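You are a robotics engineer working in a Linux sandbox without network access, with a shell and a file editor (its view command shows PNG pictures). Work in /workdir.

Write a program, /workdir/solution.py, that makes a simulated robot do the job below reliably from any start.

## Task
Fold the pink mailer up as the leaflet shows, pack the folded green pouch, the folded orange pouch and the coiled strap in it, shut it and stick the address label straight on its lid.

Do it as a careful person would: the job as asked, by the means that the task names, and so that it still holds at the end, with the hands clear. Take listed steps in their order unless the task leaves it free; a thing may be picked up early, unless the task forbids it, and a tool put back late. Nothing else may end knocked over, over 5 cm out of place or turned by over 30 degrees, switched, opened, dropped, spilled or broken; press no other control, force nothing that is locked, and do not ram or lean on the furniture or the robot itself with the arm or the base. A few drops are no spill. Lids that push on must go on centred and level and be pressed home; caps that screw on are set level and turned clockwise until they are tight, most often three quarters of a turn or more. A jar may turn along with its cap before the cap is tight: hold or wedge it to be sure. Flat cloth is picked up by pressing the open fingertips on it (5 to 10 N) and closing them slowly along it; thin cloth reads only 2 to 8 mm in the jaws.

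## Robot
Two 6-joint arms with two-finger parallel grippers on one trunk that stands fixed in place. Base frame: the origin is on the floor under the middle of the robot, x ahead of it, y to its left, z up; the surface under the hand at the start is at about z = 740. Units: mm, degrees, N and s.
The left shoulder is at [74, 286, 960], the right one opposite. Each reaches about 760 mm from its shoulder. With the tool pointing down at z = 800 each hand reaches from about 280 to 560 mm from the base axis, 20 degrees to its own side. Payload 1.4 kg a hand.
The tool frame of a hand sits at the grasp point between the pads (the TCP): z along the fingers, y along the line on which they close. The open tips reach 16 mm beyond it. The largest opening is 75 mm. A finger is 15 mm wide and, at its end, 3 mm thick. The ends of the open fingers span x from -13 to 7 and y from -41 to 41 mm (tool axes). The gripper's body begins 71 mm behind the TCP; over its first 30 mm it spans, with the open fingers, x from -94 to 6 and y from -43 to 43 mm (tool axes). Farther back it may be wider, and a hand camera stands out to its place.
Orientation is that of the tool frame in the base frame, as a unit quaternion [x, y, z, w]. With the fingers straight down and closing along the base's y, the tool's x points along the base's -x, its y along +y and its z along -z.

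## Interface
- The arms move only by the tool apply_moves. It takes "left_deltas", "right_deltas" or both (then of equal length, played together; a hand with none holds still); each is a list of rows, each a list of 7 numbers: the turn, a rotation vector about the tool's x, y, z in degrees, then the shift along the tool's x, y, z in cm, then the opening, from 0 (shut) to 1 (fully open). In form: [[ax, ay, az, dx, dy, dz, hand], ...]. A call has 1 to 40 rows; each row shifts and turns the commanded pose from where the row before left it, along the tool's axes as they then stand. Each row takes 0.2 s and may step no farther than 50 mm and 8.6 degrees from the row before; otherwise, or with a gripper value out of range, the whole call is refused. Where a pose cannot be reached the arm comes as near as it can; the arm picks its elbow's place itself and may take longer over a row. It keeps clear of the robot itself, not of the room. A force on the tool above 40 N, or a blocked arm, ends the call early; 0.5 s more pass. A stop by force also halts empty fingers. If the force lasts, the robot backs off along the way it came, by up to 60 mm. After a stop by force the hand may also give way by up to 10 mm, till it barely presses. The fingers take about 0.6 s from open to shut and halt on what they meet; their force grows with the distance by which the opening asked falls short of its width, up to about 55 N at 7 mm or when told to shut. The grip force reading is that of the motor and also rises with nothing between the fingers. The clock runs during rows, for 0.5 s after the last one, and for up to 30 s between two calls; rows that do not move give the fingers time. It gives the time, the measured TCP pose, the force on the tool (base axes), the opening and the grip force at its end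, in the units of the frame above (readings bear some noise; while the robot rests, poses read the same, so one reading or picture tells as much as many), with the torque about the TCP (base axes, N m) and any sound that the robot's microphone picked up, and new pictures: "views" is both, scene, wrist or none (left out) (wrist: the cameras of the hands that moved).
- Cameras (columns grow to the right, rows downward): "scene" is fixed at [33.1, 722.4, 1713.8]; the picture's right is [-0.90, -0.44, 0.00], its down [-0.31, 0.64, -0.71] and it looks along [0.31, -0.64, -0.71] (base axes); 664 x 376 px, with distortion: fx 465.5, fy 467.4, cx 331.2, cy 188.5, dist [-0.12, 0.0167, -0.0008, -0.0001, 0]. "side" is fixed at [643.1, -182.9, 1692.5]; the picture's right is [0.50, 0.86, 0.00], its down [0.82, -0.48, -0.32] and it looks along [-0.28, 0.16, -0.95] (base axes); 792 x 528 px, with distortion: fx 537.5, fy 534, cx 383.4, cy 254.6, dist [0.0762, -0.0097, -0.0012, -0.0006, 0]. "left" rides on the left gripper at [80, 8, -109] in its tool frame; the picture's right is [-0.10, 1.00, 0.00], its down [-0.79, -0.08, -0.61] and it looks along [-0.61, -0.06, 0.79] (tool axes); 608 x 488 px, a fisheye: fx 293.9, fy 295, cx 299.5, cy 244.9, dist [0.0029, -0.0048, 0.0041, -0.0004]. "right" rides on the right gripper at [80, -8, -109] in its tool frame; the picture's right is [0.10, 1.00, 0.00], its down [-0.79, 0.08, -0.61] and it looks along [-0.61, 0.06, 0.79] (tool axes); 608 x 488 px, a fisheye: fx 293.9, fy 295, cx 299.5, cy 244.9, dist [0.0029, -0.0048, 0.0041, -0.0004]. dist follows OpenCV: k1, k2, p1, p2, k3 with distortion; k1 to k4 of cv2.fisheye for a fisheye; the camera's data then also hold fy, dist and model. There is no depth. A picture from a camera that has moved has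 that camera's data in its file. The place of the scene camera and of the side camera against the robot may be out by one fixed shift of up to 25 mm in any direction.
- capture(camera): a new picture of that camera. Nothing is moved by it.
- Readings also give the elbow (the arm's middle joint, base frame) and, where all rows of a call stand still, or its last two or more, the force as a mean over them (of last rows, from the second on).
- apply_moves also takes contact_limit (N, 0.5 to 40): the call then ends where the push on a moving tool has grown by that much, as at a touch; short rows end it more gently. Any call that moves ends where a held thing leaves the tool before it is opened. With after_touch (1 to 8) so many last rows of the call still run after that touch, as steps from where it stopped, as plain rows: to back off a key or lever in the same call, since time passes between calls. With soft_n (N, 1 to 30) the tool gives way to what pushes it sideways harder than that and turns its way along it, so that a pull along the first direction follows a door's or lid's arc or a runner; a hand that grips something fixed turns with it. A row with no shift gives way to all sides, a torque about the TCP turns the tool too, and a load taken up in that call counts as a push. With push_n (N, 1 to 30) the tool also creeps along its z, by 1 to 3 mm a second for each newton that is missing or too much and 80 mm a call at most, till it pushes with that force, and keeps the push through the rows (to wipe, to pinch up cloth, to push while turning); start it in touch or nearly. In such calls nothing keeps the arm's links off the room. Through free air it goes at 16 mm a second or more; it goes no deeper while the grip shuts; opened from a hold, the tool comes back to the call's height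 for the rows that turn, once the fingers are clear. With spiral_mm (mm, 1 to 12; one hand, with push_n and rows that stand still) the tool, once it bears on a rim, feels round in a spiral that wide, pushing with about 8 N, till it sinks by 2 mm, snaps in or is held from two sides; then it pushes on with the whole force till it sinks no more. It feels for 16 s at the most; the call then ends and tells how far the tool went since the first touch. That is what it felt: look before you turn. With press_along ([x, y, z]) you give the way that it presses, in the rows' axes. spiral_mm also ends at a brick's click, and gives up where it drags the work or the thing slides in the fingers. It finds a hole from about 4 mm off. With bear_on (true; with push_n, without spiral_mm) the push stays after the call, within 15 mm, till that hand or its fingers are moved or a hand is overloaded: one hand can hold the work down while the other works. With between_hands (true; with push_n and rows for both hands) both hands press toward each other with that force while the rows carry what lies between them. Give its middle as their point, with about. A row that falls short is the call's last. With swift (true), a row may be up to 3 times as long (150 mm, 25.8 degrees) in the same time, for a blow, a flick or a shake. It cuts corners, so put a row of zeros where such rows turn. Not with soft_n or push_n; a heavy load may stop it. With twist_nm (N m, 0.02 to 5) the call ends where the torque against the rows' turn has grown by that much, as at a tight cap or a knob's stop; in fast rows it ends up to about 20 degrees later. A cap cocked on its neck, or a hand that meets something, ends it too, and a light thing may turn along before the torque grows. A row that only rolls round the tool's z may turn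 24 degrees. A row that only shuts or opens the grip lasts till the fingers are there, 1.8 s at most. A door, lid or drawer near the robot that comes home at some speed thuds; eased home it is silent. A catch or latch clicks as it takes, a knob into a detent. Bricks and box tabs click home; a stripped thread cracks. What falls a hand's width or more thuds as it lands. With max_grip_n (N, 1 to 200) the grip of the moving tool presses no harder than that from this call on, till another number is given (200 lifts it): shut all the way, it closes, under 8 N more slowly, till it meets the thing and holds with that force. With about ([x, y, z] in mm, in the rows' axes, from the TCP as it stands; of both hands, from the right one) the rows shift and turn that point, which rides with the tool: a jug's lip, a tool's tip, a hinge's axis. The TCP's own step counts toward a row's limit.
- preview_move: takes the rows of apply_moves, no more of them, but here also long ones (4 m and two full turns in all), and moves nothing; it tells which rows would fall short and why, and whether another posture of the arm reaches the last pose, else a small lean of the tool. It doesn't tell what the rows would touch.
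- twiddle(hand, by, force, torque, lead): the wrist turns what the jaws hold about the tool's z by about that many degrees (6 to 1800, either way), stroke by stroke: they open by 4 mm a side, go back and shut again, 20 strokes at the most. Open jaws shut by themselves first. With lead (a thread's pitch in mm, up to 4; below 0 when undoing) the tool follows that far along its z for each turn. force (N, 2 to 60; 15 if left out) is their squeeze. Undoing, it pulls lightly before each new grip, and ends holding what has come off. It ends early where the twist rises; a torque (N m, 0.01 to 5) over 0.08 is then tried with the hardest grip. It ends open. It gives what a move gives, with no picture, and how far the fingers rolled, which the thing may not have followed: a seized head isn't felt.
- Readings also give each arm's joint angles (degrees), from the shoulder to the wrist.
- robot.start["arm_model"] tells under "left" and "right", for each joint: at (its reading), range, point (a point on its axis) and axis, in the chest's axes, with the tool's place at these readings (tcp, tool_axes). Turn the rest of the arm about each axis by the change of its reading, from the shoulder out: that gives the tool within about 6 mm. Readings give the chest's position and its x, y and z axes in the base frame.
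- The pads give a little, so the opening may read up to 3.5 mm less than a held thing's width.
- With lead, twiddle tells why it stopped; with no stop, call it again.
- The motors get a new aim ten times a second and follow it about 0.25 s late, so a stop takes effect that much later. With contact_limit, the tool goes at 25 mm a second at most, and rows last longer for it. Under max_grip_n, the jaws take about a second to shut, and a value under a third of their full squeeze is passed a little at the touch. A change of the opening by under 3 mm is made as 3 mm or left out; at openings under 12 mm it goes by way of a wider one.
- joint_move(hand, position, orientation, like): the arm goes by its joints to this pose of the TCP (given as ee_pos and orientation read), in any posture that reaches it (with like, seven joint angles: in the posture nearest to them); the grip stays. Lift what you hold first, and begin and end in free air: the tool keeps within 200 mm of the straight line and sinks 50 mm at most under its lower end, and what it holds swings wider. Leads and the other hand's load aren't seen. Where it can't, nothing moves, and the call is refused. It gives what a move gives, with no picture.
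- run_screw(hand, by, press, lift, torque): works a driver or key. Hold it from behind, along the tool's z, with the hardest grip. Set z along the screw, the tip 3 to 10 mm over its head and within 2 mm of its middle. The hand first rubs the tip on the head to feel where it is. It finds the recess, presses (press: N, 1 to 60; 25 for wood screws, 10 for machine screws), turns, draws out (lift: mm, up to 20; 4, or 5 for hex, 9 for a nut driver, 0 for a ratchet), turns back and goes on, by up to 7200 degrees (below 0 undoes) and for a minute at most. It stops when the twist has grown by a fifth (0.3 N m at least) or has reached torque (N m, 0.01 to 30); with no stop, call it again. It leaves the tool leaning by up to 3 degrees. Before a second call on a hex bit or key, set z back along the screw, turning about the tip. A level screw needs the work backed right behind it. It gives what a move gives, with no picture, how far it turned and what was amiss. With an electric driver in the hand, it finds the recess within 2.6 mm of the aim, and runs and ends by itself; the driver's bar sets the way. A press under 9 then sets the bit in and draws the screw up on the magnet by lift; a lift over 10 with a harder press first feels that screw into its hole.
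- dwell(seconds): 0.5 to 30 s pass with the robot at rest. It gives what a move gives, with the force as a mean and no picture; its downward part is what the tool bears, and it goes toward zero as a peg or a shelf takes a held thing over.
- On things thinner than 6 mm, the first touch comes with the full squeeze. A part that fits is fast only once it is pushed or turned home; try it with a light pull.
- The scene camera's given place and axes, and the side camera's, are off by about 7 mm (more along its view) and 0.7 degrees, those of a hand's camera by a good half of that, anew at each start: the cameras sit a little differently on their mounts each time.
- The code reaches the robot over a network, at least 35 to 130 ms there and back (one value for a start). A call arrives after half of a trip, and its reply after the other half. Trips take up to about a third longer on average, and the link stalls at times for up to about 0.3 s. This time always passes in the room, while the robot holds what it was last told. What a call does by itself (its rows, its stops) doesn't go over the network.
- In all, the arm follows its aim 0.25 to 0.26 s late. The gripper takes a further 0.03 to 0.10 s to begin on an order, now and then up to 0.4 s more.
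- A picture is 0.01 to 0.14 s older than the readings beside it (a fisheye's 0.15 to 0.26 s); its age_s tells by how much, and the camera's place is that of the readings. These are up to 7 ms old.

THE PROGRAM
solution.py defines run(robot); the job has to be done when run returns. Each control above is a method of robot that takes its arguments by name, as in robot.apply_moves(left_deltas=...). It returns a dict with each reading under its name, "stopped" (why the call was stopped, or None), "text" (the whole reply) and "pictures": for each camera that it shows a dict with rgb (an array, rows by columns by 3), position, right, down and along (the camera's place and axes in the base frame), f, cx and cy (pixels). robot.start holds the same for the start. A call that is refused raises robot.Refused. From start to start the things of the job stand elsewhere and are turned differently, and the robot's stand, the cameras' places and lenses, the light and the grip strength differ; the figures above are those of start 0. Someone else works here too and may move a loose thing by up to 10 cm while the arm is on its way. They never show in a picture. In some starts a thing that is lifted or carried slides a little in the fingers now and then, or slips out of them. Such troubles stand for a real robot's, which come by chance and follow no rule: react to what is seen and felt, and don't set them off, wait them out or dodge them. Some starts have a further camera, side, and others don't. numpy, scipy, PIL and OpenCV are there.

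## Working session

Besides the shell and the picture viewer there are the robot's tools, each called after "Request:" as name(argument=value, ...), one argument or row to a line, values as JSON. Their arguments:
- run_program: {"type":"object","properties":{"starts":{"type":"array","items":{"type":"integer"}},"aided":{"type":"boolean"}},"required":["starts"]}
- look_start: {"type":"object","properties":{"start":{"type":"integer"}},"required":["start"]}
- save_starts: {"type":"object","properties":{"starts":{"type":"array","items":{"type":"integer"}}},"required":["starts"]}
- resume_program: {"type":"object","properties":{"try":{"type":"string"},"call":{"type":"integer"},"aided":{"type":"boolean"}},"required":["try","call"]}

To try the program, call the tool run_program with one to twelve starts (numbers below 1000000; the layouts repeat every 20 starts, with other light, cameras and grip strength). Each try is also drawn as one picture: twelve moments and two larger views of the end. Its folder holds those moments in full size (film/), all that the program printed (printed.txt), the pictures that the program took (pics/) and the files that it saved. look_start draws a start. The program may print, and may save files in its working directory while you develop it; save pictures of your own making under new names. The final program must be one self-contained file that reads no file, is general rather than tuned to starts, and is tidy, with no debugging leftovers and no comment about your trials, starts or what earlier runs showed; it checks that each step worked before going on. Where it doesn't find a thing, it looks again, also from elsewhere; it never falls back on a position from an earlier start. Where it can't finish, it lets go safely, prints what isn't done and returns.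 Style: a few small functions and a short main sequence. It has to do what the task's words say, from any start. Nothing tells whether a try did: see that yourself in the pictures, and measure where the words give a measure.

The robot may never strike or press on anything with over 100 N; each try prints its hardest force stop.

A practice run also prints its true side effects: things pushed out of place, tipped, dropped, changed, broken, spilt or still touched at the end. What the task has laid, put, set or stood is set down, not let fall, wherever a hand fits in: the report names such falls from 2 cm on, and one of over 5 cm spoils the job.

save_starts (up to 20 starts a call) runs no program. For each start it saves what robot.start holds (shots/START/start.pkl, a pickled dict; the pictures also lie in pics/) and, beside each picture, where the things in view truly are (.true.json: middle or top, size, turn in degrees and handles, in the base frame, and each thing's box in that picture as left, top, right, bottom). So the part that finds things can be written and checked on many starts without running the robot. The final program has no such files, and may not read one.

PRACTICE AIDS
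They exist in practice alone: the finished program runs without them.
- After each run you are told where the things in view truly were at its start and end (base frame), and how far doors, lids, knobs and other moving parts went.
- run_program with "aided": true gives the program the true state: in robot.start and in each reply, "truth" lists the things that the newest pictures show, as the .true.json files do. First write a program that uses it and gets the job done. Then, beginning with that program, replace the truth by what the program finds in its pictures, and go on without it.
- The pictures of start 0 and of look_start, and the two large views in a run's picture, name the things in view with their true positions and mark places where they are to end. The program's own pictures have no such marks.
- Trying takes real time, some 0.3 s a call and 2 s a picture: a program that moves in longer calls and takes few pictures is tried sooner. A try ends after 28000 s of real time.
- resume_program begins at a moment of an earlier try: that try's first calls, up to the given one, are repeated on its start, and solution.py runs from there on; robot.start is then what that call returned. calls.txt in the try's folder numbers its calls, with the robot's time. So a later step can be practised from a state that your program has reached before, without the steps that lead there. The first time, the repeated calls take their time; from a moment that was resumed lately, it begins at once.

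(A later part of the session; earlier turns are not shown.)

```bash
cd /workdir; cat src/c_job.py
```

```text
# ---------------------------------------------------------------- moving and looking

def wrench(T, force, point=TIP):
    """A force at a point of the hand, as force and torque about the tool."""
    return np.r_[force, np.cross(T[:3, :3] @ point / 1000, force)]


def unloaded(way):
    return way._replace(load=NO_LOAD)


def raised(way, height):
    return way._replace(pose=pose(p=height * Z) @ way.pose, load=NO_LOAD)


def withdrawn(way, distance):
    return way._replace(pose=way.pose @ pose(p=-distance * Z), load=NO_LOAD)


class Job:
    """The robot, and all that is known about the things on the table."""

    def __init__(self, robot):
        self.robot, self.reading = robot, robot.start
        self.arms = {s: Arm(robot.start, s) for s in (RIGHT, LEFT)}
        self.box, self.angles, self.fixed = None, dict(FLAT), set()
        self.sightings, self.views, self.things = [], [], {}
        self.done, self.clicks = set(), 0
        self.table = self.stations = None

    def call(self, control, **arguments):
        try:
            reply = getattr(self.robot, control)(**arguments)
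        except self.robot.Refused as refusal:
            raise Trouble(f"{control} was refused: {refusal}")
        self.reading = {**self.reading, **reply}
        self.clicks += sum(line.count("click") for line in reply["text"].split("\n") if line.startswith("heard"))
        for arm in self.arms.values():
            rough = np.array(self.reading[arm.name + "_joint angles"])[JOINTS]
            arm.joints = arm.inverse(read_pose(self.reading, arm.name), rough)[0]
        return reply

    def gap(self, s):
        return self.reading[self.arms[s].name + "_finger_gap"]

    def tip(self, s):
        """Where the fingertips are in the mailer's frame, mirrored for the left hand."""
        return place(inv(self.box) @ self.arms[s].true_pose(), TIP) * (s, 1, 1)

    def way(self, s, point, along, camera=NEAR, gap=0, force=(0, 0, 0), pad=None, depth=0, share=1, frame=None):
        """A way point with the fingertips at a point; with pad, the one fingertip on that side."""
        frame, mirror = self.box if frame is None else frame, np.array([s, 1.0, 1.0])
        R, tip = aim(mirror * along, mirror * camera), TIP - depth * Z
        if pad is not None:
            tip = tip + Y * gap / 2 * np.sign(R[:, 1] @ (mirror * pad))
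        T = frame @ pose(R, mirror * point - R @ tip)
        return Way(T, gap, wrench(T, frame[:3, :3] @ (mirror * force), tip * (1, share, 1)))

    def move(self, routes, speed=150, spin=38, **options):
        """Take one or both hands through their way points."""
        aims, joints = [], {s: self.arms[s].joints for s in routes}
        for ways in zip(*routes.values()):
            legs = {s: (self.arms[s].goal, way) for s, way in zip(routes, ways)}
            count = int(np.ceil(max(max(*np.divide(apart(a.pose, b.pose), (speed / 5, spin / 5)),
                                        np.linalg.norm(b.load[:3] - a.load[:3]) / 3, 0.5) for a, b in legs.values()) - 1e-6))
            for t in np.arange(1, count + 1) / count:
                aims.append({})
                for s, (a, b) in legs.items():
                    arm = self.arms[s]
                    arm.goal = Way(blend(a.pose, b.pose, t), a.gap + (b.gap - a.gap) * t, a.load + (b.load - a.load) * t)
                    joints[s] = arm.joints_for(arm.goal, joints[s])
                    inside = np.clip(joints[s], arm.limits[:, 0] + 1.5, arm.limits[:, 1] - 1.5)
                    aims[-1][s] = arm.forward(inside)[0], arm.goal.gap
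        self.play(aims, options)

    def bridge(self, aims):
        """Put aims in between wherever one row cannot get from one to the next."""
        last, rows = {s: arm.command for s, arm in self.arms.items()}, []
        for aimed in aims:
            count = int(max(np.divide(apart(last[s], T), (48, 8.4)).max() for s, (T, _) in aimed.items())) + 1
            rows += [{s: (blend(last[s], T, k / count), gap) for s, (T, gap) in aimed.items()} for k in range(1, count + 1)]
            last.update({s: T for s, (T, _) in aimed.items()})
        return rows

    def play(self, aims, options):
        """Send the aims as rows; go on after a harmless stop or a row that fell short."""
        hitches = 0
        while aims:
            aims, rows = self.bridge(aims), {}
            for aimed in aims[:40]:
                for s, (T, gap) in aimed.items():
                    arm = self.arms[s]
                    step, arm.command, arm.gap = inv(arm.command) @ T, T, gap
                    row = [*rotvec(step[:3, :3]), *step[:3, 3] / 10, np.clip(gap / 75, 0, 1)]
                    rows.setdefault(arm.name + "_deltas", []).append([float(x) for x in row])
            reply = self.call("apply_moves", **rows, **options)
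            fault = re.search(r"(?:stopped in|out of reach[^\n]*?) row (\d+)", reply["text"])
            if not fault and not reply["stopped"]:
                aims = aims[40:]
                continue
            wanted = {s: (arm.command, arm.gap) for s, arm in self.arms.items()}
            for s, arm in self.arms.items():
                if reply["stopped"] or s in aims[0]:
                    self.take_bearings(arm, not reply["stopped"])
            hitches += 1
            if not fault or hitches > 6 or reply["stopped"] and "left the tool" not in reply["stopped"]:
                raise Trouble(reply["stopped"] or "a pose is out of reach")
            row = int(fault.group(1)) - 1 if reply["stopped"] else int(fault.group(1)) + hitches - 1
            aims = [{**wanted, **aimed} if reply["stopped"] else aimed for aimed in aims[row:] or aims[-1:] * (hitches < 2)]

    def take_bearings(self, arm, tell_robot):
        """Make the measured pose the commanded one."""
        arm.command = read_pose(self.reading, arm.name)
        if tell_robot:
            self.call("joint_move", hand=arm.name, position=list(self.reading[arm.name + "_ee_pos"]),
                      orientation=list(self.reading[arm.name + "_orientation"]),
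                      like=list(self.reading[arm.name + "_joint angles"]))

    def go(self, s, *ways, **options):
        self.move({s: ways}, **options)

    def travel(self, s, way, **options):
        """Go to a way point in free air, turning the way that the joints can follow."""
        arm = self.arms[s]
        start, end = arm.inverse(arm.goal.pose, arm.joints)[0], arm.inverse(way.pose)[0]
        between = [pose(arm.forward(start + (end - start) * t)[0][:3, :3], blend(arm.goal.pose, way.pose, t)[:3, 3])
                   for t in ((1 / 3, 2 / 3) if apart(arm.goal.pose, way.pose)[1] > 60 else ())]
        self.go(s, *[Way(T, way.gap, NO_LOAD) for T in between], way, speed=220, spin=41, **options)

    def push(self, s, ways, speed=50, share=1.0, spin=35):
        """Move one hand while the other, which holds the mailer down, takes up the sideways push."""
        holder = self.arms[-s].goal

        def counter(way):
            side = -share * way.load[:2]
            side = side * min(1, 6 / (np.linalg.norm(side) + 1e-6))
            return holder._replace(load=wrench(holder.pose, np.r_[side, holder.load[2]]))

        self.move({s: ways, -s: [counter(way) for way in ways]}, speed, spin)

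    def wait(self, seconds, s=RIGHT):
        self.go(s, *[self.arms[s].goal] * int(seconds * 5))

    def view(self, s):
        """A picture from a hand's camera, once the arm has come to rest."""
        self.wait(0.2, s)
        arm, other = self.arms[s], self.arms[-s]
        picture = self.call("capture", camera=arm.name)["pictures"][arm.name]
        return View(picture, arm.true_pose() @ arm.camera, arm.solids(self.gap(s))[2:-2] + other.solids(self.gap(-s)))

    def fixed_views(self):
        solids = [part for s, arm in self.arms.items() for part in arm.solids(self.gap(s))]
        pictures = [self.call("capture", camera=name)["pictures"][name]
                    for name in ("scene", "side") if name in self.robot.start["pictures"]]
        return [View(picture, camera_pose(picture), solids) for picture in pictures]

    def rest_way(self, s):
        """Beside the mailer, out of the other hand's way, with the camera on it."""
        x, y = self.box[:2, 3]
        v = max(min(0, 310 - x), -70)
        along = slant(35, np.degrees(np.arctan2(20 - v, 170)))
        return self.way(s, (175, v, 140), along, -along * (1, 1, 0), frame=flat(x, y, -90))

    def rest(self, s):
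        way = self.rest_way(s)
        distance, angle = apart(self.arms[s].goal.pose, way.pose)
        if distance > 25 or angle > 10:
            self.travel(s, way, max_grip_n=200)

    def look(self, s, unsure=None):
        """From the hand's place of rest, measure where the mailer is and how far its creases are folded."""
        unsure = unsure or {}
        wider = {n: (a - 30, a + 30) for n, a in self.angles.items() if a and n not in self.fixed}
        for side, steps, swing in ((s, ((8, 2), (3, 1)), unsure), (s, ((28, 4), (12, 1), (5, 1)), {**wider, **unsure}),
                                   (-s, ((28, 4), (12, 1), (5, 1)), {**wider, **unsure})):
            if side != s and self.arms[side].goal.load.any():
                break
            self.rest(side)
            view = self.view(side)
            box, angles = search_mailer(view, self.box, self.angles, swing, steps)
            loose = [n for n in CREASES if (angles[n] or n in swing) and n not in self.fixed]
            _, box, angles, count, share = fit_outline(view, box, angles, loose, (1.0, 0.25), 20.0, (10, 6, 4, 3))
            if count > 50 and share > 0.6:
                self.box, self.angles = box, angles
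                return
        raise Trouble("the mailer is not seen clearly")

    def let_go(self):
        """Unload both hands, free what they pinch and draw them back from the work."""
        for s, arm in self.arms.items():
            self.take_bearings(arm, False)
            arm.goal = Way(arm.true_pose(), arm.gap, NO_LOAD)
        for s, arm in sorted(self.arms.items(), key=lambda item: -item[1].goal.pose[2, 3]):
            try:
                self.take_bearings(arm, True)
            except Trouble:
                pass
            if self.box is None or apart(arm.goal.pose, self.rest_way(s).pose)[0] < 30:
                continue
            loose = arm.goal._replace(gap=min(75, self.gap(s) + 12) if self.gap(s) > 1.5 else 0)
            self.go(s, loose, loose, loose, withdrawn(loose, 50), speed=60, max_grip_n=200)
            u, v, z = self.tip(s)
            self.go(s, raised(arm.goal, max(0, 125 - z)), speed=80)
            if v > 35 and u < 190:
                self.go(s, arm.goal._replace(pose=pose(p=s * (190 - u) * self.box[:3, 0]) @ arm.goal.pose), speed=80)
            self.rest(s)


def until(job, what, done, step, *arguments, tries=3):
    """Do a step till it has worked; after trouble, let go and look anew."""
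    for _ in range(tries):
        if done():
            return
        try:
            step(job, *arguments)
        except Trouble as trouble:
            print(f"{what}: {trouble}")
            job.let_go()
            job.look(RIGHT, {n: (a - 60, a + 60) for n, a in job.angles.items() if a and n not in job.fixed})
    if not done():
        raise Trouble(f"could not {what}")


# ---------------------------------------------------------------- getting to know the table

def park(job, s):
    job.travel(s, job.way(s, (400, 0, 210), -Z, gap=75, frame=flat(310, 0, -90)))


def viewpoints(job, s, count):
    """Varied way points from which the camera sees the flat blank behind the open fingers."""
    arm, random, ways = job.arms[s], np.random.default_rng(len(job.sightings)), []
    sight = unit(TIP - arm.mount[:3, 3])
    for roll in np.linspace(95, -25, count):
        for attempt in range(200):
            target = place(job.box, (random.uniform(-70, 70), random.uniform(0, 150), 0))
            bearing = np.degrees(np.arctan2(*(target - arm.points[0])[1::-1]))
            R = (rot(Z, bearing) @ rot(Y, random.uniform(-45, 8)) @ rot(X, random.uniform(-30, 30))
                 @ rot(Z, s * (roll + random.uniform(-1, 1) * attempt / 2)) @ np.diag([-1.0, 1, -1]))
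            ray = R @ sight
            tip = target - ray * random.uniform(95, 170) / max(-ray[2], 0.01)
            way = Way(pose(R, tip - R @ TIP), 75, NO_LOAD)
            hand = place(way.pose, np.vstack(hand_parts(75)))
            if ray[2] < -0.5 and hand[:, 0].max() < 560 and (s * hand[:, 1]).max() < 270 and arm.reaches(way):
                ways.append(way)
                break
    return ways


def solve_errors(job, sightings):
    """Both arms' errors and the blank's places that explain the sightings best; also how far each is off."""
    arms, size = list(job.arms.values()), len(ERROR_MEAN)
    places = {key: box for _, _, _, key, box in sightings}
    torques = [job.arms[s].weight_torques(q) for s, q, *_ in sightings]

    def errors(x):
        own = dict(zip(job.arms, x[:2 * size].reshape(2, -1)))
        boxes = {key: box @ flat(*d, 0) for (key, box), d in zip(places.items(), x[2 * size:].reshape(-1, 3))}
        misses = [inv(boxes[key] @ eye @ inv(job.arms[s].camera)) @ job.arms[s].true_pose(q, own[s], torque)
                  for (s, q, eye, key, _), torque in zip(sightings, torques)]
        return np.concatenate([np.r_[miss[:3, 3], 4 * rotvec(miss[:3, :3])] for miss in misses])

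    prior = np.r_[ERROR_MEAN, ERROR_MEAN, np.zeros(3 * len(places))]
    sigma = np.r_[ERROR_SIGMA, ERROR_SIGMA, np.full(3 * len(places), 50.0)]
    x = prior
    for tolerance in (50, 10, 4):
        x, left = regress(errors, x, prior, sigma, tolerance)
    for arm, own in zip(arms, x[:2 * size].reshape(2, -1)):
        arm.errors = own
        arm.goal = arm.goal._replace(pose=arm.true_pose())
    job.box = list(places.values())[-1] @ flat(*x[-3:], 0)
    return np.abs(left).reshape(-1, 6).max(1)


def calibrate(job):
    """Learn the arms' errors from pictures of the flat blank, which has to lie still meanwhile."""
    for _ in range(3):
        sightings, views, key = [], [], job.reading["time_s"]
        for s, count in ((RIGHT, 5), (LEFT, 5), (RIGHT, 1)):
            park(job, -s)
            for way in viewpoints(job, s, count):
                job.travel(s, way)
                view = job.view(s)
                box, _ = search_mailer(view, job.box, FLAT, {}, ((30, 4), (14, 1), (6, 1)))
                eye, box, _, agree, share = fit_outline(view, box, FLAT, [], (15.0, 4.0), 0.01, (28, 20, 12, 8, 5, 4))
                if agree > 60 and share > 0.7:
                    job.box = box
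                    sightings.append((s, job.arms[s].joints, inv(box) @ eye, key, box))
                    views.append(view)
        if min(sum(s == side for s, *_ in sightings) for side in job.arms) < 3:
            continue
        job.views = job.views[-20:] + list(zip(views, sightings))
        for s, arm in job.arms.items():
            arm.camera = find_mount(arm, [view for view, sighting in job.views if sighting[0] == s])
        if solve_errors(job, job.sightings + sightings)[-len(sightings):].max() < 6:
            job.sightings += sightings
            for view, (s, q, *_) in job.views:
                view.camera = job.arms[s].true_pose(q) @ job.arms[s].camera
            return
    raise Trouble("could not measure the blank")


def overview(job, s, offsets, x=400):
    """Pictures of the table from high up on the hand's own side."""
    views = []
    for u in offsets:
        job.travel(s, job.way(s, (u, 0, 230), lean(0, 8), (0.85, -0.5, 0), gap=75, frame=flat(x, 0, -90)), max_grip_n=200)
        views.append(job.view(s))
    return views


def locate(job, name, views=()):
    """Find a thing anywhere on the table: in these views, else in new ones from elsewhere."""
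    s = LEFT if name == "label" else RIGHT
    for more in (lambda: views, lambda: overview(job, s, (240, 420), 440), job.fixed_views, lambda: overview(job, s, (560, 330), 340)):
        seen = more()
        score, where = find_exactly(name, seen, flat(450, -300 * s, 0), 400) if seen else (0, None)
        if score > 0.4:
            job.things[name] = where
            return
    raise Trouble(f"could not find the {name}")


def survey(job):
    """Find the blank, calibrate on it, then find the other things and the free part of the table."""
    views = [View(picture, camera_pose(picture)) for picture in job.robot.start["pictures"].values()]
    for s in sorted(job.arms, key=lambda s: s * job.arms[s].goal.pose[1, 3]):
        park(job, s)
    score, job.box = find("mailer", views + job.fixed_views(), flat(380, 0, 0), 320, 8)
    if score < 0.25:
        score, job.box = find("mailer", overview(job, RIGHT, (100, 300)), flat(380, 0, 0), 320, 8)
    if score < 0.25:
        raise Trouble("could not find the mailer")
    calibrate(job)
    seen = {}
    for s, offsets in ((RIGHT, (20, 220, 420, 600)), (LEFT, (200, 400))):
        seen[s] = overview(job, s, offsets)
        park(job, s)
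    job.table = Table(seen[RIGHT] + seen[LEFT] + [view for view, _ in job.views], job.box)
    for name in (*ITEMS, "label"):
        locate(job, name, seen[LEFT if name == "label" else RIGHT])
    job.table.take_in(job.things)
```

```bash
cd /workdir; cat src/d_place.py
```

```text
# ---------------------------------------------------------------- making room

Item = namedtuple("Item", "half_size u floor")
ITEMS = {"green pouch": Item((48, 23), -25, CARD), "orange pouch": Item((48, 23), -25, CARD + 18),
         "strap": Item((20, 20), 48, CARD)}
# Room that the card and the low hands take up in the mailer's frame, as (u0, u1, v0, v1).
FLAT_ROOM = [(-235, 235, -70, 70), (-155, 155, 70, 225), (-92, 170, 225, 294)]
FOLDING_ROOM = [(-190, 190, 0, 135)]
SWEEP_ROOM = [(-395, 395, -150, 105)]
ITEM_ROOM = [(-250, 260, -140, 300), (-350, 350, -90, 90)]
FEEDER = (-60, 60, -16, 102)
BLANK = np.vstack([points[::2] for points in RIMS.values()])


def outside(room, frame, points):
    """How far each point lies outside the room's rectangles; below 0 inside."""
    u, v, _ = place(inv(frame), points).T
    return np.min([np.max([u0 - u, u - u1, v0 - v, v - v1], 0) for u0, u1, v0, v1 in room], 0)


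class Table:
    """A map of the bare table top, and of what stands on it beyond the blank."""
    STEP, RADIUS, CENTRE = 6, 720, flat(420, -60, 0)

    def __init__(self, views, box):
        ticks = np.arange(-self.RADIUS, self.RADIUS + 0.1, self.STEP)
        u, v = np.meshgrid(ticks, ticks)
        self.cells = place(self.CENTRE, np.dstack([u, v, 0 * u]).reshape(-1, 3))
        maps = np.array([view.plan(view.evidence(wood), self.CENTRE, self.RADIUS, self.STEP) for view in views])
        blank = cv2.dilate(np.uint8(outside(FLAT_ROOM[:2] + [(-80, 80, -110, 275)], box, self.cells) < -8).reshape(u.shape), np.ones((3, 3)))
        self.bare = (maps.max(0) > 0.5) | (blank > 0)
        self.taken = (maps.min(0) < -0.5) & (self.cells[:, 0] > box[0, 3] + 100).reshape(u.shape)
        self.nearest = box[0, 3] - 30
        self.obstacles = self.feeder = self.spots = None

    def take_in(self, things):
        for name, item in ITEMS.items():
            a, b = np.add(item.half_size, 25)
            self.bare |= (outside([(-a, a, -b, b)], things[name], self.cells) < 0).reshape(self.bare.shape)
        solid = cv2.morphologyEx(np.uint8(self.taken & ~self.bare), cv2.MORPH_OPEN, np.ones((4, 4)))
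        self.feeder = place(things["label"], rim(rectangle(*FEEDER), 10))
        self.obstacles = np.vstack([self.cells[(solid - cv2.erode(solid, np.ones((5, 5)))).ravel() > 0], self.feeder])
        free = cv2.erode(cv2.morphologyEx(np.uint8(self.bare), cv2.MORPH_CLOSE, np.ones((5, 5))), np.ones((19, 19)))
        self.spots = self.cells[free.ravel() > 0][::7]

    def intrusion(self, room, frame, obstacles=None):
        return max(0, -outside(room, frame, self.obstacles if obstacles is None else obstacles).min())


def choose_stations(job):
    """Where to raise the back wall, while the blank is long, and where to do the rest."""
    table, ys = job.table, np.arange(-140, 81, 20)
    first = {(x, y): 30 * table.intrusion(FLAT_ROOM, flat(x, y, -90)) + 2 * max(0, 320 - x) + 0.3 * abs(y)
             for x in np.arange(max(250, min(400, table.nearest)), 421, 10) for y in ys}
    second = {(x, y): 30 * table.intrusion(FOLDING_ROOM, flat(x, y, -90)) + 0.5 * abs(x - 420) + 0.3 * abs(y)
              + 10 * table.intrusion(SWEEP_ROOM, flat(x, y, -90), table.feeder) for x in np.arange(380, 421, 10) for y in ys}
    pairs = [(a, b) for a in first for b in second if abs(b[1] - a[1]) <= 0.3 * (b[0] - a[0])]
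    best = min(pairs, key=lambda p: first[p[0]] + second[p[1]] + 0.2 * abs(p[1][0] - p[0][0]) + 0.3 * abs(p[1][1] - p[0][1]))
    job.stations = [flat(x, y, -90) for x, y in best]


def slide_path(job):
    """Poses that take the flat blank to its station, with a detour where the straight way is blocked."""
    start, end = job.box, job.stations[0]
    routes = [[start, end]] + [[start, pose(start[:3, :3], via), pose(end[:3, :3], via), end]
                               for via in block(np.arange(260, 441, 45), np.arange(-200, 101, 50), [TABLE])]
    room = [(-225, 225, -60, 60), (-146, 146, -118, 205), (-85, 85, 205, 283)]

    def poses(route):
        return [blend(a, b, t) for a, b in zip(route, route[1:])
                for t in np.linspace(0, 1, int(np.divide(apart(a, b), (25, 7)).max()) + 2)[1:]]

    def cost(path):
        return len(path) + sum(max(job.table.intrusion(room, T) - 3, 0) + max(job.table.nearest - 20 - T[0, 3], 0) for T in path)

    return [start] + min(map(poses, routes), key=cost)


def hold_way(job, s, spot, box, out, z, force=(0, 0, 0)):
    """Shut fingertips at a notch of the blank's rim, leaning as far as the arm needs to get there."""
    point = place(box, (*spot, z)) + out
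    radial = (point - job.arms[s].points[0]) * (1, 1, 0)
    along = lean(12) @ flat(0, 0, -90)[:3, :3].T * (1, s, 1) + unit(radial) * np.interp(np.linalg.norm(radial), (420, 580, 660), (0, 0.5, 0.9))
    R = aim(along, np.array([-0.2, -s, 0]))
    T = pose(R, point - R @ TIP)
    return Way(T, 0, wrench(T, np.array(force, float)))


def slide_blank(job):
    """Set a fingertip in each of two opposite notches and slide the blank along its path as far as they can."""
    path = slide_path(job)

    def stretch(spots):
        for k, box in enumerate(path):
            tips = {s: place(box, (*spot, 0)) for s, spot in spots.items()}
            near_feeder = min(np.linalg.norm(job.table.feeder - tip, axis=1).min() for tip in tips.values()) < 40
            if near_feeder or tips[LEFT][1] - tips[RIGHT][1] < 125 or not all(
                    job.arms[s].reaches(hold_way(job, s, spots[s], box, 0, 0)) for s in spots):
                return k
        return len(path)

    notches = (((104, 120), (-104, 120)), ((0, -111), (86, 226)), ((0, -111), (-86, 226)))
    spots = max(({RIGHT: a, LEFT: b} for pair in notches for a, b in (pair, pair[::-1])), key=stretch)
    path = path[:stretch(spots)]
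    if len(path) < 2:
        raise Trouble("no hold on the blank is within reach")

    def both(*steps):
        def way(s, box, out, z, squeeze=0, before=None):
            inward = box[:3, :3] @ unit([*np.subtract(spots[-s], spots[s]), 0])
            drift = np.zeros(3) if before is None else place(box, (*spots[s], 0)) - place(before, (*spots[s], 0))
            force = squeeze * (inward - 1.5 * Z) + 1.6 * drift / (np.linalg.norm(drift) + 2)
            return hold_way(job, s, spots[s], box, -out * inward, z, force)
        return {s: [way(s, *step) for step in steps] for s in spots}

    for s, (way,) in both((path[0], 14, 90)).items():
        job.travel(s, way)
    job.move(both((path[0], 14, 15)))
    job.move(both((path[0], 14, 0), (path[0], 12, 0, 1.5), (path[0], 0, 0, 2),
                  *[(box, 0, 0, 2, before) for before, box in zip(path, path[1:])], (path[-1], 0, 0, 2)), 50, 15)
    job.box = path[-1]
    job.move(both((job.box, 8, 1), (job.box, 14, 90)), 80)
    job.rest(LEFT)
    job.look(RIGHT)


def at_station(job, station):
    distance, angle = apart(job.box, station)
    return distance < 14 and angle < 5 and job.box[0, 3] - station[0, 3] > -10


# ---------------------------------------------------------------- the things to pack

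Grip = namedtuple("Grip", "lean offset tilt opening")


def item_way(job, frame, grip, z, gap):
    """The hand over an item whose u points toward the camera; z counts from where it grips."""
    R = rot(X, grip.tilt)
    height = 4 + 7 * polar(grip.lean)[1] + gap / 2 * abs(polar(grip.tilt)[1])
    return job.way(RIGHT, (grip.offset, 0, height + z), R @ lean(grip.lean), R @ OUT, gap, frame=frame)


def choose_grip(job, name, packable):
    """The easiest grip within reach, as a frame on the item and how the hand sits in it; None if there is none."""
    round_item = name == "strap"
    options = block(range(0, 360, 20 if round_item else 180), (0,) if round_item else (0, 12, -12, 24, -24),
                    (14, 22) if packable else (14, 22, 4, 32, 42), (0,) if round_item else (10, 22),
                    (0,) if packable else (0, 8, -8, 14, -14), (75, 62))
    others = [([(-a, a, -b, b)], job.things[other]) for other, ((a, b), *_) in ITEMS.items() if other != name]
    toward = job.arms[RIGHT].points[0] - job.things[name][:3, 3]

    def cost(option):
        heading, skew, leaning, offset, tilt, opening = option
        facing = unit(toward[:2]) @ polar(yaw_of(job.things[name]) + heading + 30)
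        return abs(skew) / 12 + abs(leaning - 14) / 12 + offset / 15 + abs(tilt) / 5 + (75 - opening) / 10 - facing / 2

    for heading, skew, *grip in sorted(options, key=cost):
        frame, grip = job.things[name] @ flat(0, 0, heading + skew, 0), Grip(*grip)
        tips = place(frame, block(grip.offset + np.array([-18, 8]), np.array([-1, 1]) * (grip.opening / 2 + 3), [0]))
        if (all(outside(room, other, tips).min() > 3 for room, other in others)
                and all(job.arms[RIGHT].reaches(item_way(job, frame, grip, z, grip.opening), 6) for z in (0, 70))):
            return frame, grip
    return None


def pick(job, name, packable):
    """Look at an item from close above, grip it, and return its frame and the grip."""
    for _ in range(4):
        choice = choose_grip(job, name, packable)
        if choice is None:
            raise Trouble(f"no grip on the {name} is within reach")
        frame, grip = choice
        job.travel(RIGHT, item_way(job, frame, grip, 75, grip.opening), max_grip_n=200)
        score, seen = find_exactly(name, [job.view(RIGHT)], job.things[name], 130)
        if score < 0.4:
            job.go(RIGHT, raised(job.arms[RIGHT].goal, 80))
            locate(job, name)
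            continue
        before, job.things[name] = job.things[name], seen
        turn = 0 if name == "strap" else (yaw_of(inv(before) @ seen) + 90) % 180 - 90
        if apart(before, seen)[0] < 25 and abs(turn) < 12:
            frame = pose(rot(Z, turn) @ frame[:3, :3], seen[:3, 3])
            job.go(RIGHT, *[item_way(job, frame, grip, z, grip.opening) for z in (40, 20)])
            job.go(RIGHT, item_way(job, frame, grip, 0, grip.opening), speed=60)
            width = 2 * ITEMS[name].half_size[1]
            job.go(RIGHT, *[item_way(job, frame, grip, 0, width)._replace(gap=0)] * 6, max_grip_n=20)
            if holds(job, name):
                return frame, grip
            job.go(RIGHT, *[item_way(job, frame, grip, z, grip.opening) for z in (0, 0, 0, 75)], max_grip_n=200)
    raise Trouble(f"could not grip the {name}")


def holds(job, name):
    return -14 < job.gap(RIGHT) - 2 * ITEMS[name].half_size[1] < 8


def carried(job, name, frame, grip, z):
    return item_way(job, frame, grip, z, 2 * ITEMS[name].half_size[1])._replace(gap=0)


def item_clearance(job, points):
    """How far points are from all that the mailer and the hands will sweep."""
    if "tray" in job.done:
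        return outside([(-120, 190, -90, 120)], job.box, points)
    frames = [*slide_path(job)[::2], *job.stations]
    return np.min([outside(ITEM_ROOM[:1] if k < len(frames) - 2 else ITEM_ROOM, frame, points) for k, frame in enumerate(frames)], 0)


def well_placed(job, name):
    a, b = ITEMS[name].half_size
    corners = place(job.things[name], block((-a, a), (-b, b), [0]))
    return item_clearance(job, corners).min() > 0 and choose_grip(job, name, True) is not None


def set_aside(job, name):
    """Carry an item low over the table to a free spot from which it can be packed."""
    frame, grip = pick(job, name, False)
    shoulder, spots = job.arms[RIGHT].points[0], job.table.spots
    reach = np.linalg.norm((spots - shoulder)[:, :2], axis=1)
    room = np.min([np.linalg.norm(spots - job.things[other][:3, 3], axis=1) for other in ITEMS if other != name], 0)
    spots = spots[(item_clearance(job, spots) > 58) & (room > 105) & (reach < 500) & (spots[:, 0] > 290) & (spots[:, 1] < job.box[1, 3])]
    targets = (flat(*spot[:2], np.degrees(np.arctan2(*(shoulder - spot)[1::-1])) + turn)
               for spot in sorted(spots, key=lambda spot: np.linalg.norm(spot - frame[:3, 3])) for turn in (30, 60))
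    target = next((T for T in targets if all(job.arms[RIGHT].reaches(item_way(job, T, g, 0, 75), 12)
                                             for g in (grip, Grip(14, 10, 0, 75)))), frame)
    job.go(RIGHT, carried(job, name, frame, grip, 26), speed=80)
    if holds(job, name):
        job.travel(RIGHT, carried(job, name, target, grip, 26))
        job.things[name] = target
    if holds(job, name):
        job.go(RIGHT, carried(job, name, target, grip, 1), speed=60)
    low = job.arms[RIGHT].goal._replace(gap=grip.opening)
    job.go(RIGHT, low, low, low, raised(low, 80), max_grip_n=200)
    score, seen = find_exactly(name, [job.view(RIGHT)], job.things[name], 130)
    job.things[name] = seen
    if score < 0.4:
        job.go(RIGHT, raised(low, 160))
        locate(job, name)


def make_room(job):
    """Move the items out of the way and slide the blank to where both hands can work on it."""
    choose_stations(job)
    for name in sorted(ITEMS, key=lambda name: job.things[name][1, 3]):
        until(job, f"set the {name} aside", lambda: well_placed(job, name), set_aside, name)
    job.go(RIGHT, raised(job.arms[RIGHT].goal, max(0, 140 - job.tip(RIGHT)[2])))
    job.look(RIGHT)
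    until(job, "slide the blank", lambda: at_station(job, job.stations[0]), slide_blank, tries=5)
    calibrate(job)
    job.views = []
    job.rest(RIGHT)


def pack_item(job, name):
    """Set an item down in the tray, with the jaws across it and the hand clear of the lid."""
    if choose_grip(job, name, True) is None:
        set_aside(job, name)
    frame, grip = pick(job, name, True)
    item, tilted = ITEMS[name], grip._replace(tilt=8)
    spot = job.box @ flat(item.u, 3, 0, item.floor)
    job.go(RIGHT, carried(job, name, frame, grip, 26), speed=80)
    if holds(job, name):
        job.travel(RIGHT, carried(job, name, job.box @ flat(185, -15, 0, 0), tilted, 85))
    if holds(job, name):
        job.go(RIGHT, carried(job, name, job.box @ flat(item.u, -10, 0, 0), tilted, 85))
    if holds(job, name):
        job.go(RIGHT, carried(job, name, spot, tilted, 70 - item.floor), carried(job, name, spot, tilted, 22), speed=80)
        job.go(RIGHT, carried(job, name, spot, tilted, 1), speed=40)
        low = job.arms[RIGHT].goal._replace(gap=job.gap(RIGHT) + 10)
        job.go(RIGHT, low, low, low, low, raised(low, 30), speed=60)
        job.go(RIGHT, item_way(job, spot @ flat(10, -12, 0, 0), tilted, 95 - item.floor, 60), max_grip_n=200)
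    else:
        job.go(RIGHT, raised(job.arms[RIGHT].goal, max(0, 100 - job.tip(RIGHT)[2]))._replace(gap=60), max_grip_n=200)
        job.travel(RIGHT, item_way(job, spot @ flat(10, -12, 0, 0), tilted, 95 - item.floor, 60))
    score, seen = find_exactly(name, [job.view(RIGHT)], spot, 90)
    inside = score > 0.25 and outside([(-70, 70, -36, 36)], job.box, seen[None, :3, 3])[0] < 0
    job.look(RIGHT)
    if inside:
        job.things[name] = seen
        job.done.add(name)
    else:
        locate(job, name)
```

```bash
cd /workdir; cat src/e_fold.py
```

```text
# ---------------------------------------------------------------- holding the card

def hold(job, s, u, v, force=20, inward=8, forward=28, camera=NEAR):
    """Press the card down on the table with the shut fingertips."""
    def at(z, push=0):
        return job.way(s, (u, v, CARD + z), lean(inward, forward), camera, force=(0, 0, -push))
    job.travel(s, at(88))
    job.go(s, at(12))
    job.go(s, at(0), at(0, force), speed=30)


def release(job, s, height=88):
    job.go(s, unloaded(job.arms[s].goal), raised(job.arms[s].goal, height))


def grab(job, s):
    """Hold the tray down by its front wall."""
    def at(z, gap, push=0):
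        return job.way(s, (56, -56.6, z), lean(40), OUT, gap, force=(0, 0, -push))
    job.travel(s, at(95, 30))
    job.go(s, at(42, 30))
    job.go(s, *[at(42, 0)] * 4, max_grip_n=200)
    if not 0.8 < job.gap(s) < 8:
        raise Trouble("the front wall is not between the fingers")
    job.go(s, at(42, 0, 12))


def ungrab(job, s):
    way = unloaded(job.arms[s].goal)
    job.go(s, way, way._replace(gap=36), withdrawn(way, 50)._replace(gap=36))


def curl(job, s, point, toward, camera, tilt, force=23, grip=8, span=71, forward=0):
    """Lift a flap's edge: one finger presses beside its crease, the other grips the edge and tilts up."""
    for start, share in ((-3.5, 0.25), (-4.5, 0.1), (-6, 0)):
        def at(z, angle, gap, push=0):
            along = rot(toward, forward) @ (toward * polar(angle)[1] - Z * polar(angle)[0])
            return job.way(s, (*point, z), along, camera, gap, (0, 0, -push), -toward,
                           share=np.interp(angle, (start, start + 6), (share, 1)))
        job.travel(s, at(70 if start == -3.5 else 22, start, 75), max_grip_n=200)
        job.go(s, at(12, start, 75))
        job.go(s, at(CARD, start, 75), at(CARD, start, 75, force), speed=30)
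        job.go(s, *[at(CARD, start, span - 2, force)._replace(gap=span - 11)] * 8, max_grip_n=grip)
        gap = job.gap(s)
        if gap > span - 9:
            job.go(s, *[at(CARD, a, gap, force)._replace(gap=span - 16) for a in np.linspace(start, tilt, 6)], spin=12)
            return job.gap(s) > span - 13
        job.go(s, unloaded(job.arms[s].goal))
    raise Trouble("the fingers slid over the card's edge")


def uncurl(job, s):
    way = job.arms[s].goal._replace(gap=75)
    job.go(s, way._replace(load=way.load * 0.8), unloaded(way), raised(way, 60), max_grip_n=200)


def curl_side(job, s, tilt=35, forward=0):
    """Bend the end of a side up a little, so that a finger can get under it later."""
    near = np.clip(300 - job.box[0, 3], 0, 25)
    for _ in range(2):
        held = curl(job, s, (151, near - forward / 1.5), X, NEAR, tilt, grip=6, forward=forward - near / 3)
        job.wait(2, s)
        uncurl(job, s)
        if held:
            break
    job.look(s, {("inner", s): (0, 40)})
    job.done.add(("curl", s))


# ---------------------------------------------------------------- front and back walls

def wall_point(end, angle, radius, off=0):
    """(v, z) of a point this far from a wall's crease, and off its outer face."""
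    v, z = WALL_FOOT + radius * polar(angle) + off * polar(angle - 90)
    return end * v, z


def wall_force(end, angle, force):
    return 0, end * force * polar(angle + 90)[0], force * polar(angle + 90)[1]


def felt_angle(job, end):
    """A wall's angle, from the fingertip that presses on it."""
    _, v, z = job.tip(RIGHT)
    return np.degrees(np.arctan2(z - WALL_FOOT[1], end * v - WALL_FOOT[0])) % 360 - 2 * end


def press_over(job, end, at):
    """Press a wall far past upright, harder and harder, so that it springs back to upright."""
    name, angle = WALL[end], 138
    goal = 146 + 4 * sum((name, k) in job.done for k in range(3))
    for force in range(12, 30, 2):
        job.push(RIGHT, [at(angle + 2, force)] * 8, 20, 0)
        if apart(job.arms[RIGHT].true_pose(), job.arms[RIGHT].goal.pose)[0] > 24:
            raise Trouble(f"the finger slid off the {name} wall")
        angle = min(felt_angle(job, end), 156)
        if angle >= goal:
            break
    job.push(RIGHT, [at(angle, 9)], 40, 0)
    job.wait(2)
    job.done.add((name, (goal - 146) // 4))
    job.angles.update({name: 88, **{(name + " ear", s): -25 for s in job.arms}})


def walls_unsure(end):
    return {WALL[end]: (0, 130), **{(WALL[end] + " ear", s): (-50, 10) for s in (RIGHT, LEFT)}}


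def back_way(job, angle, u, radius, leaning, bearing, force=0, off=0, steep=0):
    return job.way(RIGHT, (u, *wall_point(BACK, angle, radius, off)), slant(leaning, bearing),
                   force=wall_force(BACK, angle + steep, force))


def under_lid(job, angle):
    """The finger under the tuck, lifting the back wall and the lid as one."""
    return back_way(job, angle, np.interp(angle, (5, 25), (55, 48)), 198 - max(0, angle - 60) / 3, 62, 30 - angle / 3.2,
                    min(angle / 15, 1.2), min(angle / 10, 5))


def beside_lid(job, angle):
    return [back_way(job, angle, u, radius, leaning, 30 - angle / 3.2, off=5) for u, radius, leaning in ((205, 150, 45), (150, 200, 62))]


def lift_back(job):
    """The left hand tips the back wall up by its ear; the right one gets under the tuck and lifts."""
    job.travel(RIGHT, back_way(job, 35, 190, 150, 45, 30))
    job.go(RIGHT, back_way(job, 8, 125, 195, 60, 30))
    curl(job, LEFT, (110, 48), Y, OUT, 5, span=66)
    job.go(RIGHT, back_way(job, 2, 100, 198, 62, 30), back_way(job, 3, 56, 198, 62, 30), speed=60)
    uncurl(job, LEFT)
    hold(job, LEFT, 50, max(-35, 245 - job.box[0, 3]), inward=25, forward=0, camera=OUT)
    job.go(RIGHT, *[under_lid(job, a) for a in range(5, 81, 5)], speed=100)
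    job.wait(1)
    job.go(RIGHT, *[unloaded(under_lid(job, a)) for a in range(75, 24, -10)], *beside_lid(job, 28)[::-1], speed=120)
    release(job, LEFT)
    job.rest(LEFT)
    job.look(RIGHT, {"back": (0, 80)})


def bend_back(job):
    """Fold the back wall far over, with the left hand on the side that lies flat."""
    start, room = max(job.angles["back"] - 10, 10), job.box[0, 3] - 235
    hold(job, LEFT, 152, -15, inward=30, forward=0)
    job.travel(RIGHT, beside_lid(job, start + 15)[0])
    job.go(RIGHT, beside_lid(job, start)[1], unloaded(under_lid(job, start)))
    job.go(RIGHT, *[under_lid(job, a) for a in np.arange(start + 5, 96, 5)], speed=100)

    def over(angle, radius, leaning, off):
        radius = max(48, min(radius, room / -polar(angle)[0]))
        return back_way(job, angle, 10, radius, leaning, 0, 250 / radius, off)

    job.push(RIGHT, [over(105, 175, 55, 5), over(120, 150, 48, 5), over(135, 130, 42, 5)], 100, 0.6)
    job.push(RIGHT, [over(136, 100, 38, 4), over(137, 70, 34, 3), over(138, 48, 30, 3)], 60, 0.6)
    press_over(job, BACK, lambda angle, force: back_way(job, angle, 10, 48, 30, 0, force, 2, 12))
    job.go(RIGHT, *[back_way(job, *step) for step in (
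        (140, 10, 48, 30, 0, 5, 3), (125, 30, 50, 42, 0, 2, 7), (105, 50, 50, 52, 0, 1, 8), (80, 70, 50, 52, 0, 0, 10),
        (70, 120, 50, 52, 0, 0, 22), (70, 190, 80, 45, 10, 0, 22))], speed=80)
    release(job, LEFT)
    job.rest(LEFT)
    job.look(RIGHT, walls_unsure(BACK))


def shove(job, station):
    """Push the mailer forward by its back wall with both hands."""
    def both(*steps):
        forward = np.interp(job.box[0, 3], (260, 320), (20, 34))
        return {s: [job.way(s, (78, v, z), lean(24, forward), OUT, frame=box) for v, z, box in steps] for s in job.arms}
    job.move(both((15, 90, job.box), (30, 16, job.box)))
    job.move(both(*[(56, 16, blend(job.box, station, t)) for t in np.linspace(0, 1, 4)]), 50)
    job.box = station
    job.move(both((25, 20, station), (10, 90, station)))
    job.rest(LEFT)
    job.look(RIGHT, {"back": (50, 110)})


def lift_front(job):
    """Curl the front wall's edge up, then lift it on with the pad of one finger."""
    def at(angle, radius, grip=0, force=0, forward=28, depth=0):
        v, z = wall_point(FRONT, angle, radius, 1.4)
        push = force * polar(angle + 90) - grip * polar(angle)
        return job.way(RIGHT, (65, v, z), lean(np.interp(angle, (10, 90), (5, 30)), forward), OUT,
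                       np.interp(angle, (60, 100), (45, 25)), (0, -push[0], push[1]), -Y, depth)
    job.travel(RIGHT, job.way(RIGHT, (100, -60, 95), lean(0, 5), OUT, 75))
    curl(job, RIGHT, (55, -46), -Y, OUT, 15, force=22)
    job.wait(2)
    uncurl(job, RIGHT)
    job.go(RIGHT, at(60, 80, forward=10, depth=9), at(30, 78, depth=9), at(8, 70, depth=9))
    hold(job, LEFT, 50, 8, 22, 30, 16, OUT)
    job.go(RIGHT, at(8, 60, depth=9), at(8, 60, 4, depth=9), speed=25)
    job.go(RIGHT, *[at(a, 60, np.interp(a, (20, 55), (4, 0)), min(3.8, (a - 8) / 4), depth=9) for a in (12, 20, 30, 40, 50, 60)], speed=30)
    job.go(RIGHT, *[at(a, 51, 0, 4.5, 30 - (a - 60) / 8) for a in (70, 80, 90, 100)], speed=30)
    job.go(RIGHT, *[at(a, 51, 0, force, 25) for a, force in ((90, 2), (70, 0), (45, 0))], at(45, 80, forward=15), at(75, 110, forward=15), speed=60)
    release(job, LEFT)
    job.rest(LEFT)
    job.look(RIGHT, {"front": (0, 80)})


def front_way(job, s, angle, force=0, radius=48, off=2.5, steep=0, u=45, inward=32):
    along = lean(np.interp(angle, (45, 90), (20, inward)), np.interp(angle, (45, 90, 140), (24, 36, 26)))
    return job.way(s, (u, *wall_point(FRONT, angle, radius, off)), along, OUT, force=wall_force(FRONT, angle + steep, force))


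def bend_front(job):
    """Fold the front wall far over, with the left hand on the base."""
    def at(*arguments, **options):
        return front_way(job, RIGHT, *arguments, **options)
    start = min(job.angles["front"], 70)
    hold(job, LEFT, 40, 30, 17, 34, 20, OUT)
    job.travel(RIGHT, at(75, 0, 105, 14))
    job.go(RIGHT, at(start + 5, 0, 85, 16), at(start, 0, 52, 12))
    job.push(RIGHT, [at(a, min((a - start - 8) / 11, 5), 52, steep=np.interp(a, (70, 100), (0, 15)))
                     for a in np.linspace(start + 10, 135, 9)], share=1.2)
    press_over(job, FRONT, lambda angle, force: at(angle, force, off=1.5, steep=15))
    job.go(RIGHT, at(140, 5), at(120, 2), at(100), at(80), at(70), at(70, 0, 100, 10), speed=60)
    release(job, LEFT)
    job.rest(LEFT)
    job.look(RIGHT, walls_unsure(FRONT))


def fold_walls(job):
    """Fold the back wall and the front wall up."""
    for s in job.arms:
        until(job, "curl a side", lambda: ("curl", s) in job.done, curl_side, s)
    until(job, "lift the back wall", lambda: job.angles["back"] > 18, lift_back, tries=4)
    until(job, "fold the back wall", lambda: job.angles["back"] > 76, bend_back)
    until(job, "move the mailer up", lambda: job.box[0, 3] > job.stations[1][0, 3] - 22, shove, job.stations[1])
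    until(job, "lift the front wall", lambda: job.angles["front"] > 22, lift_front, tries=4)
    until(job, "fold the front wall", lambda: job.angles["front"] > 78, bend_front)


# ---------------------------------------------------------------- ears and sides

def fold_ear(job, s, end):
    name = (WALL[end] + " ear", s)
    wall = polar(min(job.angles[WALL[end]], 90) - 2)
    up, inward = np.r_[0, end * wall[0], wall[1]], np.r_[0, -end * wall[1], wall[0]]

    def at(angle, off=5, force=0, height=20, radius=None):
        c, n = polar(angle)
        radial, onward = c * X + n * inward, c * inward - n * X
        radius = radius or np.interp(angle, (-40, 10), (52, 38))
        point = np.array([92.4, end * WALL_FOOT[0], WALL_FOOT[1]]) + height * up + radius * radial - off * onward
        if end == BACK:
            return job.way(s, point, slant(48, np.interp(angle, (-30, 0, 70, 150), (10, 15, 45, 80))), force=force * onward)
        return job.way(s, point - np.interp(angle, (110, 150), (5, 0)) * onward,
                       slant(42, np.interp(angle, (-30, 0, 50), (15, 5, -2))), OUT, force=force * onward)

    start = np.clip(job.angles[name] - 4, -48, -15)
    job.travel(s, at(start, 14, height=95, radius=90))
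    job.go(s, at(start, 16, height=30, radius=70), at(start, 16))
    job.go(s, *[at(a, 5, min(1.6, (a - start) / 15)) for a in np.linspace(start, 150, 19)], speed=70)
    job.wait(2, s)
    job.go(s, *[at(a) for a in (130, 105, 85, 65)], at(55, 15, height=80, radius=65), speed=90)
    job.angles[name] = 86
    job.done.add(name)


def ears_in(job, s):
    return all((wall + " ear", s) in job.done and job.angles[wall + " ear", s] > 45 for wall in WALL.values())


def fold_ears(job, s):
    job.look(s, {(wall + " ear", s): (-50, 90) for wall in WALL.values()})
    hold(job, -s, 45, -5)
    for end in (BACK, FRONT):
        if job.angles[WALL[end] + " ear", s] < 45 or (WALL[end] + " ear", s) not in job.done:
            fold_ear(job, s, end)
    release(job, -s)
    job.rest(-s)
    job.look(s, {(wall + " ear", s): (-50, 90) for wall in WALL.values()})


def true_up_walls(job, s):
    """Push the back and the front wall to upright again; their creases keep them there."""
    def back(angle, off=8, u=120, radius=125, force=0):
        return job.way(s, (u, *wall_point(BACK, angle, radius, off)), slant(58, 0), force=wall_force(BACK, angle, force))

    def front(angle, force, radius, off):
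        return front_way(job, s, angle, force, radius, off, u=70, inward=20)

    if job.angles["back"] < 88:
        start = job.angles["back"] - 5
        job.travel(s, back(100, 0, 195, 120))
        job.go(s, back(start, 12, 180), back(start, 12))
        job.go(s, back(start + 6), back(94, force=0.5), speed=60)
        job.go(s, back(84), back(82, 12, 180), back(100, 0, 195, 120))
    if job.angles["front"] < 88:
        start = job.angles["front"] - 8
        job.travel(s, front(start, 0, 105, 10))
        job.go(s, front(start, 0, 45, 10))
        job.go(s, front(92, 1, 45, 2), speed=40)
        job.go(s, front(78, 0, 45, 10), front(78, 0, 105, 10))
    job.angles.update(back=max(job.angles["back"], 89), front=max(job.angles["front"], 88))


def raise_side(job, s):
    """Get the fingertips under the curled end of a side and lift it till the outer wall stands."""
    def low(u, z, leaning=55):
        return job.way(s, (u, 28, z), slant(leaning, 15))

    def at(outer, inner, radius, force, bearing):
        u, z = (95.7, 1.4) + 61.1 * polar(outer) + 6.8 * polar((outer + inner) / 2) + radius * polar(inner) + 3 * polar(inner - 90)
        return job.way(s, (u, 28, z), slant(56, bearing), force=force * np.insert(polar(inner + 90), 1, 0))

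    job.travel(s, low(245, 90, 45))
    job.go(s, low(245, 12))
    job.go(s, low(240, 3), low(205, 3), speed=40)
    job.go(s, *[at(a, a + 25, 38, 1.2, 15 + a / 3) for a in range(0, 51, 10)],
           *[at(a, a + 28, 40, 2, 15 + a / 3.5) for a in range(60, 91, 10)], speed=60)


def roll_side(job, s):
    """Fold a side up and roll it over the ears: one finger backs the outer wall, the other turns the inner one in."""
    def straddle(angle, radius, inward, forward, force=2.5):
        u, z = (95.7, 62.5) + 6.8 * polar((90 + angle) / 2) + radius * polar(angle) + 1.4 * polar(angle - 90)
        R = rot(Y, inward)
        return job.way(s, (u, 28, z), R @ rot(X, forward) @ -Z, R @ NEAR, min(75, (98 - u) / polar(inward)[0]),
                       force * np.insert(polar(angle + 90), 1, 0), -X)

    def jaws(z, gap, push=0):
        way = job.way(s, (97.5 - max(gap, 9) / 2, 30, z), lean(0, 47), gap=gap)
        return way._replace(load=wrench(way.pose, -push * Z, np.array([6, 0, -71])))

    chain, clicks = [(name, s) for name in ("outer", "top", "inner")], job.clicks
    hold(job, -s, 15, -3, inward=10, forward=30)
    true_up_walls(job, s)
    if job.angles[chain[0]] < 25:
        raise_side(job, s)
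        job.angles.update(zip(chain, (90, 45, 45)))
        job.push(s, [straddle(120, 40, 50, 34, 2), straddle(140, 40, 48, 37), straddle(160, 40, 42, 40)], 40, 1, 25)
    else:
        swing = job.box @ hinge(np.array([s * 95.7, 0, 1.4]), s * Y, max(0, 92 - job.angles[chain[0]]) * 0.7) @ inv(job.box)
        way = straddle(160, 42, 36, 40, 0)
        way = Way(swing @ way.pose @ pose(p=(0, 0, 0)), 75, NO_LOAD)
        job.travel(s, withdrawn(way, 70))
        job.go(s, way, speed=60)
    job.push(s, [straddle(180, 38, 33, 43)], 40, 1, 25)
    job.push(s, [straddle(200, 41, 24, 45), straddle(220, 45, 12, 47), straddle(236, 48, 3, 47), jaws(17, 36, 1)], 30, 0, 20)
    holder = job.arms[-s].goal
    job.go(-s, holder._replace(load=wrench(holder.pose, -8 * Z)))
    job.go(s, *[jaws(17, gap) for gap in (32, 28, 24, 20, 17, 14, 10)], *[jaws(18, 0)] * 3, speed=20)
    if job.gap(s) < 11:
        job.go(s, jaws(17, 11), jaws(15, 11, 3), jaws(11, 11, 20), speed=15)
    job.go(s, jaws(17 if job.gap(s) > 11 else 12, 14), jaws(17, 30), withdrawn(jaws(17, 30), 75))
    if 0 <= job.clicks - clicks < 2 and job.gap(s):
        seat_side(job, s)
    release(job, -s)
    job.rest(-s)
    if job.clicks > clicks:
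        job.angles.update(dict.fromkeys(chain + [(wall + " ear", s) for wall in WALL.values()], 90), back=90, front=90)
        job.fixed.update(chain + [(wall + " ear", s) for wall in WALL.values()])
        job.look(s)
    else:
        job.look(s, dict(zip(chain, ((0, 95), (0, 100), (0, 110)))))
        if job.angles[chain[0]] < 25:
            curl_side(job, s, 15, 30)


def seat_side(job, s):
    """Press on top of a rolled side, to make its tabs click into their slots."""
    def at(z, push=0):
        return job.way(s, (91, 0, z), lean(5, 20), force=(0, 0, -push))
    job.go(s, at(110), at(78))
    job.go(s, at(64), at(64, 5), speed=20)
    if job.tip(s)[2] > 57:
        job.go(s, at(63.5, 20), speed=20)
    job.go(s, at(64), at(110))


def fold_sides(job):
    """Turn the four ears in, then fold both sides up and roll them over."""
    for s in (RIGHT, LEFT):
        until(job, "fold the ears in", lambda: ears_in(job, s), fold_ears, s)
    for s in (LEFT, RIGHT):
        until(job, "roll a side over", lambda: ("inner", s) in job.fixed, roll_side, s, tries=4)
    job.fixed.update(WALL.values())
    job.angles.update(back=90, front=90)
    job.done.add("tray")
```

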